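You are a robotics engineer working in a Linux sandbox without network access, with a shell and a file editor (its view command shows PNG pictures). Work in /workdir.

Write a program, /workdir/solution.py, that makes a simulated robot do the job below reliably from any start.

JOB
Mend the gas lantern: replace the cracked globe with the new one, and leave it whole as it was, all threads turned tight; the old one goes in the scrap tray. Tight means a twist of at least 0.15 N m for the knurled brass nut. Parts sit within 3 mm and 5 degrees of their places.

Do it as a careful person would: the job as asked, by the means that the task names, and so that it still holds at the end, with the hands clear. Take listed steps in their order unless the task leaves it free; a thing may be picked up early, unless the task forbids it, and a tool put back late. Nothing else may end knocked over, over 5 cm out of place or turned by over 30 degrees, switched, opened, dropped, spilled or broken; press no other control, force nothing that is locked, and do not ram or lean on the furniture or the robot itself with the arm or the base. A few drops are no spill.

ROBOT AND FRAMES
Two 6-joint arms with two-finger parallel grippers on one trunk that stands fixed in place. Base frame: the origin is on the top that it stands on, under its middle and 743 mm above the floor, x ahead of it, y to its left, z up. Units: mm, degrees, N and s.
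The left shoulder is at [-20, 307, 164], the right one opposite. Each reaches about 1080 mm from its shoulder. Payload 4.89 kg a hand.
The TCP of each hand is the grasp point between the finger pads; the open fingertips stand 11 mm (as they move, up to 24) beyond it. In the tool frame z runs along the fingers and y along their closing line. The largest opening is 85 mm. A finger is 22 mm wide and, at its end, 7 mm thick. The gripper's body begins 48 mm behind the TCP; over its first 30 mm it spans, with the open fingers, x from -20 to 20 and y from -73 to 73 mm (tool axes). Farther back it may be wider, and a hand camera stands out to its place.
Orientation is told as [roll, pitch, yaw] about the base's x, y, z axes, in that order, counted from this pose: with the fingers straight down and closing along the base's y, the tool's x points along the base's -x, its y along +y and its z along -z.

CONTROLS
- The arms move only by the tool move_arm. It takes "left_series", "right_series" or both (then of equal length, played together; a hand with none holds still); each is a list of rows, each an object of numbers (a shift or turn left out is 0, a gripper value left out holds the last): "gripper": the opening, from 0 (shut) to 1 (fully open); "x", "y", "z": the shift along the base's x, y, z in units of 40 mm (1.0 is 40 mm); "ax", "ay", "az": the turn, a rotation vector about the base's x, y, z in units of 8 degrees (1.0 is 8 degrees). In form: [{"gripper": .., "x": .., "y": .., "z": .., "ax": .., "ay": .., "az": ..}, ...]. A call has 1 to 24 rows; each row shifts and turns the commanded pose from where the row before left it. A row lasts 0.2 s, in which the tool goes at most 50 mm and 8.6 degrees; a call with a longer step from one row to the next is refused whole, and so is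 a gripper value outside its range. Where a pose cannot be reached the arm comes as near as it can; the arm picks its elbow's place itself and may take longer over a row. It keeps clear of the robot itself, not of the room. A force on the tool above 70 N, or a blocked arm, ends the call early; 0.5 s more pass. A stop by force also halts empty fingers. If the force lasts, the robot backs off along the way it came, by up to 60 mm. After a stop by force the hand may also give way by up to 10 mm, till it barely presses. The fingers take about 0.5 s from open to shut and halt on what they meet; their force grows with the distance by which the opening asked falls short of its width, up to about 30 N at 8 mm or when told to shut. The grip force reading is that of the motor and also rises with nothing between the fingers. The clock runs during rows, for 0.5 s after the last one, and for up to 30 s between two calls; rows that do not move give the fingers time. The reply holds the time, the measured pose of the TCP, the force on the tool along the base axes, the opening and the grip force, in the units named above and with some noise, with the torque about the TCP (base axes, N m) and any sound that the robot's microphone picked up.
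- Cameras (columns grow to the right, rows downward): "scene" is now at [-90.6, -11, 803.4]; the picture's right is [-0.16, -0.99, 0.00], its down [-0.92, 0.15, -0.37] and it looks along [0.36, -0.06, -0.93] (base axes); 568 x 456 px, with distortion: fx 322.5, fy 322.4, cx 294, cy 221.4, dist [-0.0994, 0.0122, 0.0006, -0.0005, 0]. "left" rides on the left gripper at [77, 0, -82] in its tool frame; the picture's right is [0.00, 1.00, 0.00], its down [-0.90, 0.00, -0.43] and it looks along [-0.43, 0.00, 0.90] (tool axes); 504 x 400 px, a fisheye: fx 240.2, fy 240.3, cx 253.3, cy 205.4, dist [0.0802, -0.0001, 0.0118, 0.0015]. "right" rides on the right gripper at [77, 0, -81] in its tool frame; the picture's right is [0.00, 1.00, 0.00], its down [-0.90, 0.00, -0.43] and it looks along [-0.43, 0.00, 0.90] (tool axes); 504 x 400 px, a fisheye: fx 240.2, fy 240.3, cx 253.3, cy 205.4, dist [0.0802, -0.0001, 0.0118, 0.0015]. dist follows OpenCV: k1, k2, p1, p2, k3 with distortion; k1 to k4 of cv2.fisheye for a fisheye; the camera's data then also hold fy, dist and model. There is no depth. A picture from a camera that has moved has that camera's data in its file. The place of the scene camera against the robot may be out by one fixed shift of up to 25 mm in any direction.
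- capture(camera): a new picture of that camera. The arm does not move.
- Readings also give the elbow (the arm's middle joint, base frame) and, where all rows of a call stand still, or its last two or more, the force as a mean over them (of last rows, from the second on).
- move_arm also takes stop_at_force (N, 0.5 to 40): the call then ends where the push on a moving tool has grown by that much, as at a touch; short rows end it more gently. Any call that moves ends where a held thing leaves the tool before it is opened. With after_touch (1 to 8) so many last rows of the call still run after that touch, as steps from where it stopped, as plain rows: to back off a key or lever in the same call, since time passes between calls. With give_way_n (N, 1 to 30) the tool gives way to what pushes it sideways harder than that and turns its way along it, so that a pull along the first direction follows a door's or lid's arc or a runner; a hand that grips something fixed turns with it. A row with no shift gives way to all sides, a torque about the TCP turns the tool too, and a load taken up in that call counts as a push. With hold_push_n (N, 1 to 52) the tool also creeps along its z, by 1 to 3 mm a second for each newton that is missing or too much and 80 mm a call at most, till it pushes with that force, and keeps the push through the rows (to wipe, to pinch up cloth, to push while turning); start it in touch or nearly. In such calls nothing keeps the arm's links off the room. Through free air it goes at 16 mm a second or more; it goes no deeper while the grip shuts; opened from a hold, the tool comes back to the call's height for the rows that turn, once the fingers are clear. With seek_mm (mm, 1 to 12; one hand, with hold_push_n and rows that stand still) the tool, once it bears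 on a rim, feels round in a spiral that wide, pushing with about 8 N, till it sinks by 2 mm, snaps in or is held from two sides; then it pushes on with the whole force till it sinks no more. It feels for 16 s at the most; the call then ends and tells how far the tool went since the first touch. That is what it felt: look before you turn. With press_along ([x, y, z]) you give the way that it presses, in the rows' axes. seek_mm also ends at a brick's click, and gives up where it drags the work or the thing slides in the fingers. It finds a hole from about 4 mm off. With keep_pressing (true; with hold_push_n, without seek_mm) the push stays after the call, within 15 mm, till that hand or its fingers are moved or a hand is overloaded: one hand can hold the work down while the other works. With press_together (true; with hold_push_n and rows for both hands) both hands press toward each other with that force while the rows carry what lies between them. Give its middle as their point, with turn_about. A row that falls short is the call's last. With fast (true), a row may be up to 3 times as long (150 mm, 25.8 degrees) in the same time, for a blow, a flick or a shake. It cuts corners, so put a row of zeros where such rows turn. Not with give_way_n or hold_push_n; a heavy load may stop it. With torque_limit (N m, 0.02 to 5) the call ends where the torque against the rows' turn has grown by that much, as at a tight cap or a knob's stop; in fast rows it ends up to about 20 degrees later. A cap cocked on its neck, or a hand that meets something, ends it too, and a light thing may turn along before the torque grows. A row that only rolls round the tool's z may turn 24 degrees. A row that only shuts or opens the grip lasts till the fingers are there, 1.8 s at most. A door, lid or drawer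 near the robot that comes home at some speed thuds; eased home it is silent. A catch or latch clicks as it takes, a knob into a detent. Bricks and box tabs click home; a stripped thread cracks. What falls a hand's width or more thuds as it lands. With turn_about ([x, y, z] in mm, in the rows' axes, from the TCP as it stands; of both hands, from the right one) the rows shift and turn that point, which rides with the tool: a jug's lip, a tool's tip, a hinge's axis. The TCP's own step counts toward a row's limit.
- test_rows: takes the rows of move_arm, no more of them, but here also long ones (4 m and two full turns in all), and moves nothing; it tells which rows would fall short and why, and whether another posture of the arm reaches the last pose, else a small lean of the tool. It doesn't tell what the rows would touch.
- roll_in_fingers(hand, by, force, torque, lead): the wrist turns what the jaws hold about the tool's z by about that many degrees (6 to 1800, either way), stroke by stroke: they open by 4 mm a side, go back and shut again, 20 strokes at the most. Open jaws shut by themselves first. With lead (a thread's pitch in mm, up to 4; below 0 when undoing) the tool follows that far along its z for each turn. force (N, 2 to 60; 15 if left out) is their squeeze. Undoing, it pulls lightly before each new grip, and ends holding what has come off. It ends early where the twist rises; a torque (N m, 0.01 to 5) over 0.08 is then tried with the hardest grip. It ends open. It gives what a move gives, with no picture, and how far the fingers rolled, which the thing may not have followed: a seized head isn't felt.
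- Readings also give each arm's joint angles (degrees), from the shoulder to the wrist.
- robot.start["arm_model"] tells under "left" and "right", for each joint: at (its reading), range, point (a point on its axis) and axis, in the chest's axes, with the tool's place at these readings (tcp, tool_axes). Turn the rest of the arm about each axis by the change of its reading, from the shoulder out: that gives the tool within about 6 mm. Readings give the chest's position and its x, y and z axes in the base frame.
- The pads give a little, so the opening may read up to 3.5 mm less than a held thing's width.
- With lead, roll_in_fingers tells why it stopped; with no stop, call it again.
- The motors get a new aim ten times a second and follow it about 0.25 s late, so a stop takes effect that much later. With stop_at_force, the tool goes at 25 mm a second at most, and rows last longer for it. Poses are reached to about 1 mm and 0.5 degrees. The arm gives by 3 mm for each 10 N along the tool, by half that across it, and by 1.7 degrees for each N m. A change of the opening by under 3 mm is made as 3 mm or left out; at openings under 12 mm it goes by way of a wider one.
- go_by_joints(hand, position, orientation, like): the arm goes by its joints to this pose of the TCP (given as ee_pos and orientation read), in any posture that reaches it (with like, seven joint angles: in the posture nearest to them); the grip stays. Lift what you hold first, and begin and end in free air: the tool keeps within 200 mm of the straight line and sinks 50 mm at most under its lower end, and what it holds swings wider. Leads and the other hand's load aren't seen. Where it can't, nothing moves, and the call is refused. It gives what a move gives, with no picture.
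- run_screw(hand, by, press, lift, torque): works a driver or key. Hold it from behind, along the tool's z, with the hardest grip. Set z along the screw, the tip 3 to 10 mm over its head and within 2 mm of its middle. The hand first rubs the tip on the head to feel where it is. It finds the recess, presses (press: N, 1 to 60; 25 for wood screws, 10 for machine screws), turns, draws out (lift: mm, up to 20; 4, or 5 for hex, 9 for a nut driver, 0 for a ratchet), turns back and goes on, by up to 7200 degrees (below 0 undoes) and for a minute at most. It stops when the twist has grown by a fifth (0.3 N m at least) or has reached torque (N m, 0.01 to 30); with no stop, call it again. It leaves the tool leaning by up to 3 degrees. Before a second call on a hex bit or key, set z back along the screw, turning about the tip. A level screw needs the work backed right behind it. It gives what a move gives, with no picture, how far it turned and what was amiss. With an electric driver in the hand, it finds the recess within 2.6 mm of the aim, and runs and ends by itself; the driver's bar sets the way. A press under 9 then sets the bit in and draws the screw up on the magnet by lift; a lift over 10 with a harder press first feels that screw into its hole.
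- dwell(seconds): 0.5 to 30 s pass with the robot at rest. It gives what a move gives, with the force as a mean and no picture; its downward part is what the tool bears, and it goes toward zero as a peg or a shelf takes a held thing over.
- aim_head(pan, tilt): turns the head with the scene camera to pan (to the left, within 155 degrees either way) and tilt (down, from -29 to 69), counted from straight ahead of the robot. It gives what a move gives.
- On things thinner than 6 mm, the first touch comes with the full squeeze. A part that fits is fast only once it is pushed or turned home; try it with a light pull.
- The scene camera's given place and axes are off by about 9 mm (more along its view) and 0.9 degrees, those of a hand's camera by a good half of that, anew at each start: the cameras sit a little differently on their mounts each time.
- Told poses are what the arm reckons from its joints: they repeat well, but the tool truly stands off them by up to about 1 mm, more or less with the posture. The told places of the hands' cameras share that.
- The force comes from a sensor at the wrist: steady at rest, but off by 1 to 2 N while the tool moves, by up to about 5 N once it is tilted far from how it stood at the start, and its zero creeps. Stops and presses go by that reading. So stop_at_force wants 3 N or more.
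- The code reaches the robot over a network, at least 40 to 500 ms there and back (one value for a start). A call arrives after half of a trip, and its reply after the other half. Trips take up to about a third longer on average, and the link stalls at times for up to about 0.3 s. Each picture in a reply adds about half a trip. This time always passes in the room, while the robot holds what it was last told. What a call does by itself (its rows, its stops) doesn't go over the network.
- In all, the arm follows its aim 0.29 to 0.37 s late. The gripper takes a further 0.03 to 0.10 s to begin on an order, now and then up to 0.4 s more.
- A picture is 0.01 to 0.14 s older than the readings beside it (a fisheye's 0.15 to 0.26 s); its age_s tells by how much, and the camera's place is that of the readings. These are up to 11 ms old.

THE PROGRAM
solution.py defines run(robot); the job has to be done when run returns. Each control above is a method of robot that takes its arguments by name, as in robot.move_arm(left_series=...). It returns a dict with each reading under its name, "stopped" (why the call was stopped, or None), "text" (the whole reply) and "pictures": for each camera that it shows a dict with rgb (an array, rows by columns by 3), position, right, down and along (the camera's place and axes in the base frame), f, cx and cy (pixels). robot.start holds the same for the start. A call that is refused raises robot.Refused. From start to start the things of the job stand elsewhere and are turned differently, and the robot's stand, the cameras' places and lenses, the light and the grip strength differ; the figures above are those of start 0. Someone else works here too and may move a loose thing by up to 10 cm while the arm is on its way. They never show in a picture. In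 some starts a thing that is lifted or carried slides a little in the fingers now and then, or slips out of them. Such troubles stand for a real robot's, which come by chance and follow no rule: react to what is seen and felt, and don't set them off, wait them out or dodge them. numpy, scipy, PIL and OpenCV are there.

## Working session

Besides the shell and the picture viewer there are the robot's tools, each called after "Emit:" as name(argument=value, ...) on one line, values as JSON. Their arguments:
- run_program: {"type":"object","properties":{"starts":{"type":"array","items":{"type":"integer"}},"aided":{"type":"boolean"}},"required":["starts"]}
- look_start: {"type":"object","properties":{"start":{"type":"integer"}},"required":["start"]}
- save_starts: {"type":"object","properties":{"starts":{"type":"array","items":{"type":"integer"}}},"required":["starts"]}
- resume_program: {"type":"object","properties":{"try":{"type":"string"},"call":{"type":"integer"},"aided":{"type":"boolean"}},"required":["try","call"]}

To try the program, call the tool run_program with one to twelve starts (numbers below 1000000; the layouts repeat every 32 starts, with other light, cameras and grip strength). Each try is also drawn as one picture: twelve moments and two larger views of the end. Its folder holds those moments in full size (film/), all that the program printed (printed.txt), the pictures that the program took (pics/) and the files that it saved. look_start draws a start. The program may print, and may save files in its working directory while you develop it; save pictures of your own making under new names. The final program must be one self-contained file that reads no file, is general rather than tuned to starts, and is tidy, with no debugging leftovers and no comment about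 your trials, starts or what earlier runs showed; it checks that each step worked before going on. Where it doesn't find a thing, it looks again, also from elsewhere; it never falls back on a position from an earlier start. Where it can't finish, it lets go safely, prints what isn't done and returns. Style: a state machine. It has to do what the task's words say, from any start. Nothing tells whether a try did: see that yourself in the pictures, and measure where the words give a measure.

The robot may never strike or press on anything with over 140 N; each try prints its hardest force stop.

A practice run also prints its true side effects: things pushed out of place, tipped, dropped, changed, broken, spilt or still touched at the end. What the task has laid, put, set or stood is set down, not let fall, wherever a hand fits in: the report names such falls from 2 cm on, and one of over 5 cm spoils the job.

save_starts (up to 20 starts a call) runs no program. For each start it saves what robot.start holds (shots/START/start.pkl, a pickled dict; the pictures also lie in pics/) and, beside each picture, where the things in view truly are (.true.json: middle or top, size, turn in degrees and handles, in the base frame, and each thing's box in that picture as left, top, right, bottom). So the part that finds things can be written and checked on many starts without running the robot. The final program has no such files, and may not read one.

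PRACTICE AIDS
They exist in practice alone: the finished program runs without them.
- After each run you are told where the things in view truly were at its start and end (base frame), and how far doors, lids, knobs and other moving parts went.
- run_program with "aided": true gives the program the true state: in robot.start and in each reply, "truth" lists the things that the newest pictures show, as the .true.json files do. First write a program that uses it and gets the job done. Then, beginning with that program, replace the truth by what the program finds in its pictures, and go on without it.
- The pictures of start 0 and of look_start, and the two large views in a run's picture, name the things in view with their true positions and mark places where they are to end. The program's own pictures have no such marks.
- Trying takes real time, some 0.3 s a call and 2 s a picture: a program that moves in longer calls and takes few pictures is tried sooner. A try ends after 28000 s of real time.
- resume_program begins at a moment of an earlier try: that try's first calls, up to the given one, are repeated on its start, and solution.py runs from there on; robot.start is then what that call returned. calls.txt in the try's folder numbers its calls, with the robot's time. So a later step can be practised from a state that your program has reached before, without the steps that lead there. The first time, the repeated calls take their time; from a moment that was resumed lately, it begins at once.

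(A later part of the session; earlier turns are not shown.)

```bash
cd /workdir; ls; cat build; wc -l src/*.py solution.py; diff -r src old/src_v7
```

```text
build
dev
lst.py
mont.py
old
pics
runs
shots
solution.py
src
start0
tmp
#!/bin/bash
cd /workdir; cat src/*.py > solution.py
for x in "$@"; do cat dev/$x.py >> solution.py; done
python -c "import ast;ast.parse(open('solution.py').read())" && wc -l solution.py
   127 src/a_head.py
   163 src/b_arm.py
   257 src/c_motion.py
   386 src/d_vision.py
    41 src/e_things.py
   295 src/f_scene.py
   209 src/g_rig.py
   562 src/h_job.py
  2040 solution.py
  4080 total
diff -r src/f_scene.py old/src_v7/f_scene.py
92d91
<     BERTH = 16.0
145d143
<         """The lantern topples easily, so its upper parts are given a wide berth."""
149c147
<                 found += [pillar(thing.pose, *size) for size in ((60, 62), (44, 108), (3 + self.BERTH, ROD_TOP))]
---
>                 found += [pillar(thing.pose, *size) for size in ((60, 62), (38, 108), (12, ROD_TOP))]
154,155c152
<                 extra = self.BERTH if thing in self.mounted else 0.5 * level_distance(thing.top, middle)
<                 found.append(pillar(middle, thing.shape.radius + extra, 0))
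---
>                 found.append(pillar(middle, thing.shape.radius + 0.5 * level_distance(thing.top, middle), 0))
diff -r src/g_rig.py old/src_v7/g_rig.py
65,71d64
<     def room_at(self, hand, stances, part, pose):
<         """Clearance of the ways up from these stances, in which the fingers are round a part in this pose."""
<         scene = self.scene
<         without = [part, scene.lantern, *scene.mounted] if level_distance(pose, scene.lantern.pose) < 20 else [part]
<         return np.min([self.room(hand, raised(stances, share * scene.lift_at(pose)), without, part.opening)
<                        for share in (0, 0.5, 1)], axis=0)
< 
80c73
<         spins, lift = np.arange(-180, 180, 15), self.scene.lift_at(pose)
---
>         scene, spins = self.scene, np.arange(-180, 180, 15)
82a76,79
>         without = [part, scene.lantern, *scene.mounted] if level_distance(pose, scene.lantern.pose) < 20 else [part]
>         lift = scene.lift_at(pose)
>         rooms = np.min([self.room(hand, raised(stances, share * lift), without, part.opening)
>                         for share in (0, 0.5, 1)], axis=0)
85c82
<                 for spin, spun, stance, room in zip(spins, holds, stances, self.room_at(hand, stances, part, pose))
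---
>                 for spin, spun, stance, room in zip(spins, holds, stances, rooms)
141,151d137
< 
<     def rise(self, hand):
<         """Go back up into free air. Beside the lantern the hand feels its way, and edges off where it catches."""
<         lantern = self.scene.lantern.pose
<         beside = lantern is not None and 30 < level_distance(hand.aim, lantern) < 150 and hand.aim[2] < hand.free_height
<         for _ in range(3 if beside else 0):
<             if not hand.feel(at_height(hand.aim, hand.free_height), force=4.0):
<                 break
<             hand.feel(hand.aim - 15 * UP)
<             hand.feel(hand.aim + 7 * compass(bearing(hand.aim - lantern[:3])))
<         hand.rise()
diff -r src/h_job.py old/src_v7/h_job.py
112,119d111
<     def sight(self, hand, part, hold, tolerance):
<         """Look at a part, check that there is still room for this hold on it, and return the tool's pose for that."""
<         self.confirm(part, self.rig.look(hand), tolerance)
<         position, axes = tool_at(part.pose, hold)
<         if self.rig.room_at(hand, hand.arm.stance(position, axes), part, part.pose)[0] < 2 * Rig.LEAST_ROOM:
<             raise Trouble(f"there is too little room round the {part.name}")
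<         return position, axes
< 
125c117,118
<         position, axes = self.sight(hand, part, hold, 10)
---
>         self.confirm(part, self.rig.look(hand), 10)
>         position, axes = tool_at(part.pose, hold)
129c122,123
<         hand.move(at_height(self.sight(hand, part, hold, 5)[0], position[2]))
---
>         self.confirm(part, self.rig.look(hand), 5)
>         hand.move(at_height(tool_at(part.pose, hold)[0], position[2]))
145c139
<         self.rig.rise(hand)
---
>         hand.rise()
183c177
<     def lower(self, hand, height, support):
---
>     def lower(self, hand, height, tolerance):
188d181
<         tolerance = 3.0 if support is self.scene.lantern else 8.0
194,195d186
<                 if support:
<                     self.scene.lose(support)
222c213
<         self.lower(hand, foot[2], support)
---
>         self.lower(hand, foot[2], 3.0 if support is scene.lantern else 8.0)
226c217
<         self.rig.rise(hand)
---
>         hand.rise()
266c257
<         rig.rise(hand)
---
>         hand.rise()
387c378
<         self.rig.rise(hand)
---
>         hand.rise()
```

```bash
cd /workdir; cat src/a_head.py src/b_arm.py src/c_motion.py
```

```text
"""Mend the gas lantern: nut and hood off, globes swapped, hood and nut on.

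Units are mm, degrees, N and N m; places are in the robot's base frame.
The parts of this file: geometry, arm model, path planning, robot driver,
vision, the scene, getting about in it, and the state machine of the job.
"""
import copy
import functools
import itertools
from dataclasses import dataclass, field
from enum import Enum

import cv2
import numpy as np
from scipy.spatial.transform import Rotation

UP = np.array([0.0, 0.0, 1.0])
FINGERS_DOWN = np.diag([-1.0, 1.0, -1.0])
FULL_OPENING = 85.0
TOUCH_DEPTH = 23.6


class Trouble(Exception):
    """A step did not work."""


# ----------------------------------------------------------------- geometry

def unit(v):
    return v / np.maximum(np.linalg.norm(v, axis=-1, keepdims=True), 1e-9)


def dot(a, b):
    return np.sum(a * b, axis=-1)


def wrap(angle):
    return (angle + 180.0) % 360.0 - 180.0


def turn(rotation_vector):
    return Rotation.from_rotvec(rotation_vector, degrees=True).as_matrix()


def turn_vector(matrix):
    return Rotation.from_matrix(matrix).as_rotvec(degrees=True)


def turn_between(a, b):
    """The shortest rotation vector that takes direction a to direction b."""
    return unit(np.cross(a, b) + [1e-8, 0, 0]) * angle_between(a, b)


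def angle_between(a, b):
    return np.degrees(np.arctan2(np.linalg.norm(np.cross(a, b)), dot(a, b)))


def compass(angle):
    """The level unit vector at this angle from the base's x."""
    angle = np.radians(angle)
    return np.stack([np.cos(angle), np.sin(angle), 0.0 * angle], axis=-1)


def bearing(v):
    return np.degrees(np.arctan2(v[..., 1], v[..., 0]))


def level_distance(a, b):
    return np.linalg.norm(np.asarray(a)[..., :2] - np.asarray(b)[..., :2], axis=-1)


def at_height(point, z):
    return np.array([point[0], point[1], z])


def grid(*ranges):
    return np.stack(np.meshgrid(*ranges, indexing="ij"), axis=-1).reshape(-1, len(ranges)).astype(float)


def ring(radius, height=0.0, count=8):
    return radius * compass(np.arange(count) * 360 / count) + height * UP


# A pose is [x, y, z, tilt x, tilt y, yaw]: the middle of a thing's foot, its
# tilt as a level rotation vector, and its turn about its own axis.
# A hold is the tool's position and axes in the frame of a thing.

def upright(foot, yaw=0.0):
    foot, yaw = np.asarray(foot, float), np.asarray(yaw, float)
    return np.concatenate(np.broadcast_arrays(foot, yaw[..., None] * UP), axis=-1)


def raised(pose, lift):
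    return pose + [0, 0, lift, 0, 0, 0]


def frame_of(poses):
    return turn(poses[..., 3:] * [1, 1, 0]) @ turn(poses[..., 3:] * UP)


def axis_of(poses):
    return frame_of(poses)[..., 2]


def tilt_of(pose):
    return angle_between(axis_of(pose), UP)


def pose_of(foot, frame):
    tilt = turn_between(UP, frame[:, 2])
    return np.r_[foot, tilt[:2], bearing((turn(-tilt) @ frame)[:, 0])]


def to_base(poses, points):
    """Points given in the frames of poses, in the base frame."""
    return poses[..., None, :3] + points @ np.swapaxes(frame_of(poses), -1, -2)


def hold_of(pose, position, axes):
    frame = frame_of(pose)
    return frame.T @ (position - pose[:3]), frame.T @ axes


def tool_at(pose, hold):
    """The tool's position and axes when it has this hold on a thing in this pose."""
    frame = frame_of(pose)
    return pose[:3] + frame @ hold[0], frame @ hold[1]


# ---------------------------------------------------------------- arm model

def capsule_gap(points, a, b, radius):
    along = b - a
    share = np.clip(dot(points - a, along) / np.maximum(dot(along, along), 1e-9), 0, 1)
    return np.linalg.norm(points - a - share[..., None] * along, axis=-1) - radius


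def capsule(a, b, radius):
    """An obstacle is a function that gives the distance of points from it."""
    return lambda points: capsule_gap(points, np.asarray(a, float), np.asarray(b, float), radius)


def outside_gap(*excess):
    excess = np.stack(excess, axis=-1)
    return np.linalg.norm(np.maximum(excess, 0), axis=-1) + np.minimum(excess.max(axis=-1), 0)


def pillar(foot, radius, height):
    return lambda points: outside_gap(level_distance(points, foot) - radius,
                                      points[..., 2] - foot[2] - height)


def block(foot, yaw, length, width, height):
    return lambda points: outside_gap(np.abs((points - foot) @ compass(yaw)) - length / 2,
                                      np.abs((points - foot) @ compass(yaw + 90)) - width / 2,
                                      points[..., 2] - foot[2] - height)


def fence(foot, yaw, width, height):
    """Thin walls round a square."""
    def gap(points):
        out = np.maximum(np.abs((points - foot) @ compass(yaw)), np.abs((points - foot) @ compass(yaw + 90)))
        return outside_gap(np.abs(out - width / 2) - 2, points[..., 2] - foot[2] - height)
    return gap


def tent(foot, yaw, length, depth, ridge, margin):
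    """A ridge roof on a rectangle; ridge is its (y, z) in the rectangle's axes."""
    front, back = unit(np.array([[-ridge[1], ridge[0] + depth / 2], [ridge[1], depth / 2 - ridge[0]]]))

    def gap(points):
        x = (points - foot) @ compass(yaw)
        yz = np.stack([(points - foot) @ compass(yaw + 90), (points - foot)[..., 2]], axis=-1) - ridge
        return outside_gap(np.abs(x) - length / 2, np.max([yz @ front, yz @ back, yz[..., 1]], axis=0)) - margin
    return gap


HEAD_POLE = ((-5, 0, 105), (-155, 0, 760), 25)
HEAD_FOOT = [((-28, 0, 85), (98, 33, 23)), ((0, 0, 25), (42, 42, 35))]
HEAD_STAND = [pillar(np.zeros(3), 58, 45), block(np.array([-28.0, 0, 0]), 0, 196, 66, 108),
              capsule(*HEAD_POLE), capsule((-140, 0, 790), (-140, 0, 850), 75)]


class Arm:
    """Kinematics and outline of one arm, elbow up and wrist ahead.

    A stance is [bearing, reach, height, twist, lean x, lean y]: the TCP in
    cylinder coordinates about the arm's base, the tool's yaw counted from the
    arm's heading, and its lean as a level rotation vector.
    """

    UPPER, FORE, OFFSET, WRIST, TOOL = 425.0, 392.0, 134.0, 100.0, 242.0
    PLATE = (210.0, 210.0, 12.0)
    KEEP_OFF = 34.0

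    def __init__(self, model, chest):
        self.shoulder = np.add(model["point"][0], chest)
        self.side = np.sign(model["axis"][0][2])
        self.limits = np.delete(np.array(model["range"], float), 2, axis=0)

    def heading(self, around, reach):
        return around - self.side * np.degrees(np.arcsin(np.minimum(self.OFFSET / reach, 1.0)))

    def stance(self, position, axes):
        around, reach = bearing(position - self.shoulder), level_distance(position, self.shoulder)
        heading = self.heading(around, reach)
        lean = turn_between(-UP, axes[:, 2])
        yaw = bearing(-(turn(-lean) @ axes)[:, 0])
        around += wrap(heading) - heading
        return np.array([around, reach, position[2], wrap(yaw - heading), lean[0], lean[1]])

    def stance_at(self, position, twist):
        return np.r_[self.stance(position, FINGERS_DOWN)[:3], twist, 0, 0]

    def pose(self, stance):
        """Position and tool axes of one stance or of many."""
        around, reach, height, twist, lean_x, lean_y = np.moveaxis(stance, -1, 0)
        position = (at_height(self.shoulder, 0) + reach[..., None] * compass(around)
                    + height[..., None] * UP)
        yaw = self.heading(around, reach) + twist
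        lean = np.stack([lean_x, lean_y, 0 * lean_x], axis=-1)
        return position, turn(lean) @ turn(yaw[..., None] * UP) @ FINGERS_DOWN

    def links(self, stances, opening, load=()):
        """Which stances are in reach, and for each stance the capsules round links and load.

        load: capsules in the tool's frame.
        """
        tcp, axes = self.pose(stances)
        x, y, z = np.moveaxis(axes, -1, 0)
        centre = tcp - self.TOOL * z
        reach = level_distance(centre, self.shoulder)
        around = stances[:, 0] + wrap(bearing(centre - self.shoulder) - stances[:, 0])
        heading = self.heading(around, reach)
        ahead, aside = compass(heading), self.side * compass(heading + 90)
        down = unit(z - dot(z, aside)[:, None] * aside)
        link = np.cross(down, compass(heading + 90))
        wrist = centre - self.OFFSET * aside - self.WRIST * link
        span = wrist - self.shoulder
        bend = np.arccos(np.clip((dot(span, span) - self.UPPER ** 2 - self.FORE ** 2)
                                 / (2 * self.UPPER * self.FORE), -1, 1))
        lift = (np.arctan2(dot(span, ahead), span[:, 2])
                - np.arctan2(self.FORE * np.sin(bend), self.UPPER + self.FORE * np.cos(bend)))
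        shoulder = self.shoulder + 0 * tcp
        elbow = shoulder + self.UPPER * (np.sin(lift)[:, None] * ahead + np.cos(lift)[:, None] * UP)
        pitch = np.arctan2(-link[:, 2], dot(link, ahead))
        roll = np.arctan2(dot(np.cross(x, link), z), -dot(x, link))
        joints = np.column_stack([self.side * heading, np.degrees(np.column_stack(
            [lift, bend, lift + bend - pitch, np.arccos(dot(z, aside)), self.side * roll]))])
        in_reach = (np.all((joints > self.limits[:, 0] + 2) & (joints < self.limits[:, 1] - 2), axis=1)
                    & (reach > self.OFFSET + 12) & (joints[:, 2] > 18) & (np.abs(joints[:, 4] - 90) < 65))
        tip = (opening / 2 + 2) * y
        knuckle = (opening / 4 + 32) * y
        return in_reach, {
            "column": (shoulder - 150 * UP, shoulder + 15 * UP, 66),
            "shoulder": (shoulder + 38 * aside, shoulder + 158 * aside, 62),
            "upper arm": (shoulder + 138 * aside, elbow + 138 * aside, 50),
            "elbow": (elbow + 27 * aside, elbow + 147 * aside, 58),
            "forearm": (elbow + 7 * aside, wrist + 7 * aside + 12 * unit(wrist - elbow), 60),
            "wrist": (wrist - 13 * aside, wrist + 127 * aside, 42),
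            "wrist link": (centre - 120 * link, centre, 42),
            "hand": (centre - 20 * z, tcp - 90 * z, 41),
            "camera": (tcp + 45 * x - 115 * z, tcp + 82 * x - 98 * z, 28),
            "knuckles": (tcp - 60 * z - knuckle, tcp - 60 * z + knuckle, 22),
            "finger": (tcp - 50 * z + knuckle, tcp + 6 * z + tip, 11),
            "thumb": (tcp - 50 * z - knuckle, tcp + 6 * z - tip, 11),
            **{f"load {i}": (tcp + axes @ a, tcp + axes @ b, radius) for i, (a, b, radius) in enumerate(load)},
        }

    def clearance(self, stances, obstacles, limbs, opening, load=()):
        """For each stance the room left to the obstacles, the table, the other arm's limbs and the arm itself.

        The controller keeps links KEEP_OFF apart; what is left beyond that counts threefold.
        """
        in_reach, links = self.links(np.atleast_2d(stances), opening, load)
        centres, radii, order = [], [], []
        for index, (a, b, radius) in enumerate(list(links.values())[1:], start=1):
            count = 2 + int(np.linalg.norm(b[0] - a[0]) / (0.8 * radius))
            centres.append(np.linspace(a, b, count, axis=1))
            radii += [radius] * count
            order += [index] * count
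        centres, radii, order = np.concatenate(centres, axis=1), np.array(radii), np.array(order)
        to_links = [capsule_gap(centres, *limb) - radii for limb in limbs]
        for name, first in (("column", "wrist"), ("shoulder", "wrist"), ("upper arm", "wrist"), ("forearm", "hand")):
            a, b, radius = links[name]
            far = order >= list(links).index(first)
            to_links.append(capsule_gap(centres[:, far], a[:, None], b[:, None], radius) - radii[far])
        gaps = [obstacle(centres) - radii for obstacle in obstacles] + [3 * (gap - self.KEEP_OFF) for gap in to_links]
        gaps.append(3 * (centres[..., 2] - radii - self.PLATE[2])[:, order < list(links).index("finger")])
        return np.where(in_reach, np.min([gap.min(axis=1) for gap in gaps], axis=0), -200.0)


# ------------------------------------------------------------ path planning

ROW_SHIFT, ROW_TURN, ROW_ROLL = 42.0, 8.0, 23.5
CARRY_SHIFT = 30.0


def row_count(a, b, shift=ROW_SHIFT):
    """How many rows the way between two stances takes."""
    step = b - a
    if np.abs(step).sum() - abs(step[3]) < 1e-6:
        return abs(step[3]) / ROW_ROLL
    length = np.linalg.norm([np.radians(step[0]) * max(a[1], b[1]), step[1], step[2]])
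    return max(length / shift, np.linalg.norm([abs(step[0] + step[3]), *step[4:]]) / ROW_TURN)


def fill_in(corners, shift=ROW_SHIFT, density=1.0):
    pieces = [np.linspace(a, b, int(np.ceil(density * row_count(a, b, shift))) + 1)[1:]
              for a, b in zip(corners, corners[1:])]
    return np.vstack([corners[0]] + pieces)


def routes(start, goal):
    """Ways from one stance to another as lists of corners, the quickest first."""
    found = [[start, goal]]
    (low, high), middle = sorted([start[2], goal[2]]), (start + goal) / 2
    heights = [high + rise for rise in (-300, -200, -100, 0, 40, 90, 150, 220, 300) if high + rise >= low]
    for height, steep, timing in itertools.product(heights, (True, False), ("along", "first", "last", "halfway")):
        up, over = start.copy(), goal.copy()
        if steep:
            up[2] = over[2] = height
        leave, arrive = up.copy(), over.copy()
        if timing == "first":
            leave[3] = goal[3]
        if timing == "last":
            arrive[3] = start[3]
        for detour, shares in itertools.product((0, 60, -60, 130, -130, 220, -220), ((0.5, 0.5), (0.1, 0.9))):
            ways = [leave + share * (arrive - leave) for share in shares]
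            for way, twist in zip(ways, (start[3], goal[3])):
                way[1:4] = max(middle[1] + detour, Arm.OFFSET + 30), height, twist if timing == "halfway" else way[3]
            found.append([start, up, leave, *ways, arrive, over, goal])
    return sorted(found, key=lambda way: sum(row_count(a, b) for a, b in zip(way, way[1:])))


def plan_route(start, goal, clearance):
    """The quickest route that keeps a margin; near its ends it may be as close as they are."""
    ends = np.array([start, goal])
    end_gaps = clearance(ends)

    def places(stances):
        return stances[:, 1:2] * compass(stances[:, 0]) + 0.15 * stances[:, 2:3] * UP

    @functools.cache
    def margin_of(a, b):
        stances = fill_in([np.array(a), np.array(b)], density=3.0)
        gaps, away = clearance(stances), np.linalg.norm(places(stances)[:, None] - places(ends), axis=-1)
        return gaps[gaps < np.min(end_gaps - 4 + 0.2 * away, axis=1)].min(initial=np.inf)

    ways = routes(start, goal) if end_gaps[1] >= 0 else []
    for margin, corners in itertools.product((24.0, 10.0), ways):
        if all(margin_of(tuple(a), tuple(b)) >= margin for a, b in zip(corners, corners[1:])):
            return corners
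    return None


# ------------------------------------------------------------- robot driver

def row(shift=(0, 0, 0), rotation=(0, 0, 0), opening=None):
    values = np.r_[np.divide(shift, 40.0), np.divide(rotation, 8.0)]
    result = dict(zip(("x", "y", "z", "ax", "ay", "az"), values.tolist()))
    if opening is not None:
        result["gripper"] = float(np.clip(opening / FULL_OPENING, 0, 1))
    return result


def pause(count):
    return [row()] * count


class Hand:
    """One arm with its gripper: readings, and moves that keep track of the commanded pose (the aim).

    clamped is the part that the fingers are shut on, part the one that moves with them.
    snags are the places where the hand was held up.
    """

    GIVE = np.array([0.15, 0.15, 0.3])

    def __init__(self, robot, name):
        self.robot, self.name = robot, name
        self.arm = Arm(robot.start["arm_model"][name], robot.start["chest position"])
        self.reply = robot.start
        self.force_zero, self.torque_zero = np.zeros(3), 0.0
        self.aim, self.aim_axes = self.position, self.axes
        self.free_height = self.aim[2]
        self.mount, self.calibrated = np.zeros(6), False
        self.clamped = self.part = self.hold = None
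        self.snags = []

    def reading(self, key):
        return np.array(self.reply[f"{self.name}_{key}"], float)

    @property
    def position(self):
        return self.reading("ee_pos")

    @property
    def axes(self):
        return Rotation.from_euler("xyz", self.reading("orientation"), degrees=True).as_matrix() @ FINGERS_DOWN

    @property
    def stance(self):
        return self.arm.stance(self.aim, self.aim_axes)

    @property
    def opening(self):
        return float(self.reading("gripper_width"))

    @property
    def force(self):
        return self.reading("wrist_force") - self.force_zero

    @property
    def torque(self):
        return self.reading("torque")[2] - self.torque_zero

    @property
    def held_pose(self):
        frame = self.axes @ self.hold[1].T
        return pose_of(self.position - frame @ self.hold[0], frame)

    @property
    def load(self):
        """Capsules across the foot of the held part and round its middle, in the tool's frame."""
        if self.part is None:
            return []
        shape, (position, axes) = self.part.shape, self.hold
        ends, middle = (ring(shape.radius - 8, 10) - position) @ axes, (shape.height / 2 * UP - position) @ axes
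        return [(a, b, 12) for a, b in zip(ends[:4], ends[4:])] + [(middle, middle, self.part.width / 2)]

    @property
    def pitch(self):
        """How far the hold leans from the held part's axis."""
        return angle_between(self.hold[1][:, 2], -UP)

    def limbs(self, stances):
        """Capsules round arm and load in these stances, from the fixed column outward."""
        _, links = self.arm.links(np.atleast_2d(stances), self.opening, self.load)
        return [(a, b, radius) for starts, ends, radius in links.values() for a, b in zip(starts, ends)]

    def rest(self):
        self.reply = self.robot.dwell(seconds=0.5)

    def tare(self):
        self.force_zero, self.torque_zero = self.reading("wrist_force"), self.reading("torque")[2]

    def snag(self, message):
        self.snags.append(self.position)
        return Trouble(message)

    def play(self, rows, **options):
        """Run rows; tells whether they ran to their end without a stop."""
        for first in range(0, len(rows), 24):
            batch = rows[first:first + 24]
            self.reply = self.robot.move_arm(**{f"{self.name}_series": batch}, **options)
            for step in batch:
                self.aim = self.aim + [40 * step[key] for key in ("x", "y", "z")]
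                self.aim_axes = turn([8 * step[key] for key in ("ax", "ay", "az")]) @ self.aim_axes
            self._follow_reading()
            if "blocked" in (self.reply["stopped"] or ""):
                raise self.snag(f"the {self.name} arm met something")
            if self.reply["stopped"]:
                return False
        return True

    def _follow_reading(self):
        """Stops and presses move the commanded pose; take that over from the readings."""
        unloaded = self.position - self.GIVE * self.force
        self.aim = np.where(np.abs(unloaded - self.aim) > 1.5, unloaded, self.aim)
        error = turn_vector(self.axes @ self.aim_axes.T)
        self.aim_axes = turn(np.where(np.abs(error) > 1.5, error, 0)) @ self.aim_axes

    def line(self, target, axes=None, shift=CARRY_SHIFT):
        way = np.asarray(target) - self.aim
        rotation = np.zeros(3) if axes is None else turn_vector(axes @ self.aim_axes.T)
        count = 1 + int(max(np.linalg.norm(way) / shift, np.linalg.norm(rotation) / ROW_TURN))
        return [row(way / count, rotation / count)] * count

    def move(self, target, axes=None, shift=CARRY_SHIFT):
        self.play(self.line(target, axes, shift))
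        self._expect(target)

    def feel(self, target, force=5.0, shift=4.0):
        """Go slowly toward the target; tells whether the tool touched something."""
        return not self.play(self.line(target, shift=shift), stop_at_force=force)

    def swivel(self, rows, **options):
        """Run rows that turn the held part about its foot."""
        self.play(rows, turn_about=(self.held_pose[:3] - self.position).tolist(), **options)

    def _steps(self, stances):
        positions, axes = self.arm.pose(stances)
        return zip(np.diff(positions, axis=0), (turn_vector(b @ a.T) for a, b in zip(axes, axes[1:])), axes[:, :, 2])

    def can_follow(self, corners):
        stances = fill_in(corners)
        stances = stances[np.linspace(0, len(stances) - 1, np.clip(len(stances), 2, 25)).round().astype(int)]
        rows = [row(way, rotation) for way, rotation, _ in self._steps(stances)]
        return f"{self.name} hand would fall short" not in self.robot.test_rows(**{f"{self.name}_series": rows})

    def follow(self, corners):
        rows = []
        for way, rotation, along in self._steps(fill_in(corners, CARRY_SHIFT if self.part else ROW_SHIFT)):
            only_rolls = np.linalg.norm(way) < 1e-6 and abs(unit(rotation) @ along) > 0.9999
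            count = 1 + int(max(np.linalg.norm(way) / 48, np.linalg.norm(rotation) / (23.9 if only_rolls else 8.4)))
            rows += [row(way / count, rotation / count)] * count
        self.play(rows)
        self.free_height = self.aim[2]
        self._expect(self.arm.pose(corners[-1])[0])

    def _expect(self, target):
        if self.reply["stopped"] or np.linalg.norm(self.position - target) > 6:
            raise Trouble(f"the {self.name} hand did not end its move ({self.reply['stopped'] or 'it fell short'})")

    def rise(self):
        """Go straight back up to where the last way through free air ended."""
        self.move(at_height(self.aim, max(self.aim[2], self.free_height)), shift=20.0)

    def grip(self, opening):
        self.play([row(opening=opening)])

    def spans(self, part):
        return abs(self.opening - part.width) < 4.5

    def clamp(self, part):
        """Squeeze a part fully, yet so that empty fingers would stay apart."""
        self.grip(part.width - 14)
        self.clamped = part
        if not self.spans(part):
            raise Trouble(f"the fingers did not close on the {part.name}")

    def note_hold(self, part):
        self.part, self.hold = part, hold_of(part.pose, self.position, self.axes)

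    def let_go(self, opening):
        """Take the push off, then open."""
        self.play([row((self.position[2] - self.aim[2]) * UP), row(), row(opening=opening)])
        self.clamped = self.part = self.hold = None
        if self.opening < min(opening, FULL_OPENING) - 4:
            self.grip(opening)

    def roll(self, angle, step=ROW_ROLL, rise=0.0):
        """Rows that turn the tool about its own axis, anticlockwise as seen from behind it."""
        count = 1 + int(abs(angle) / step)
        back = -self.aim_axes[:, 2]
        return [row(rise / count * back, angle / count * back)] * count
```

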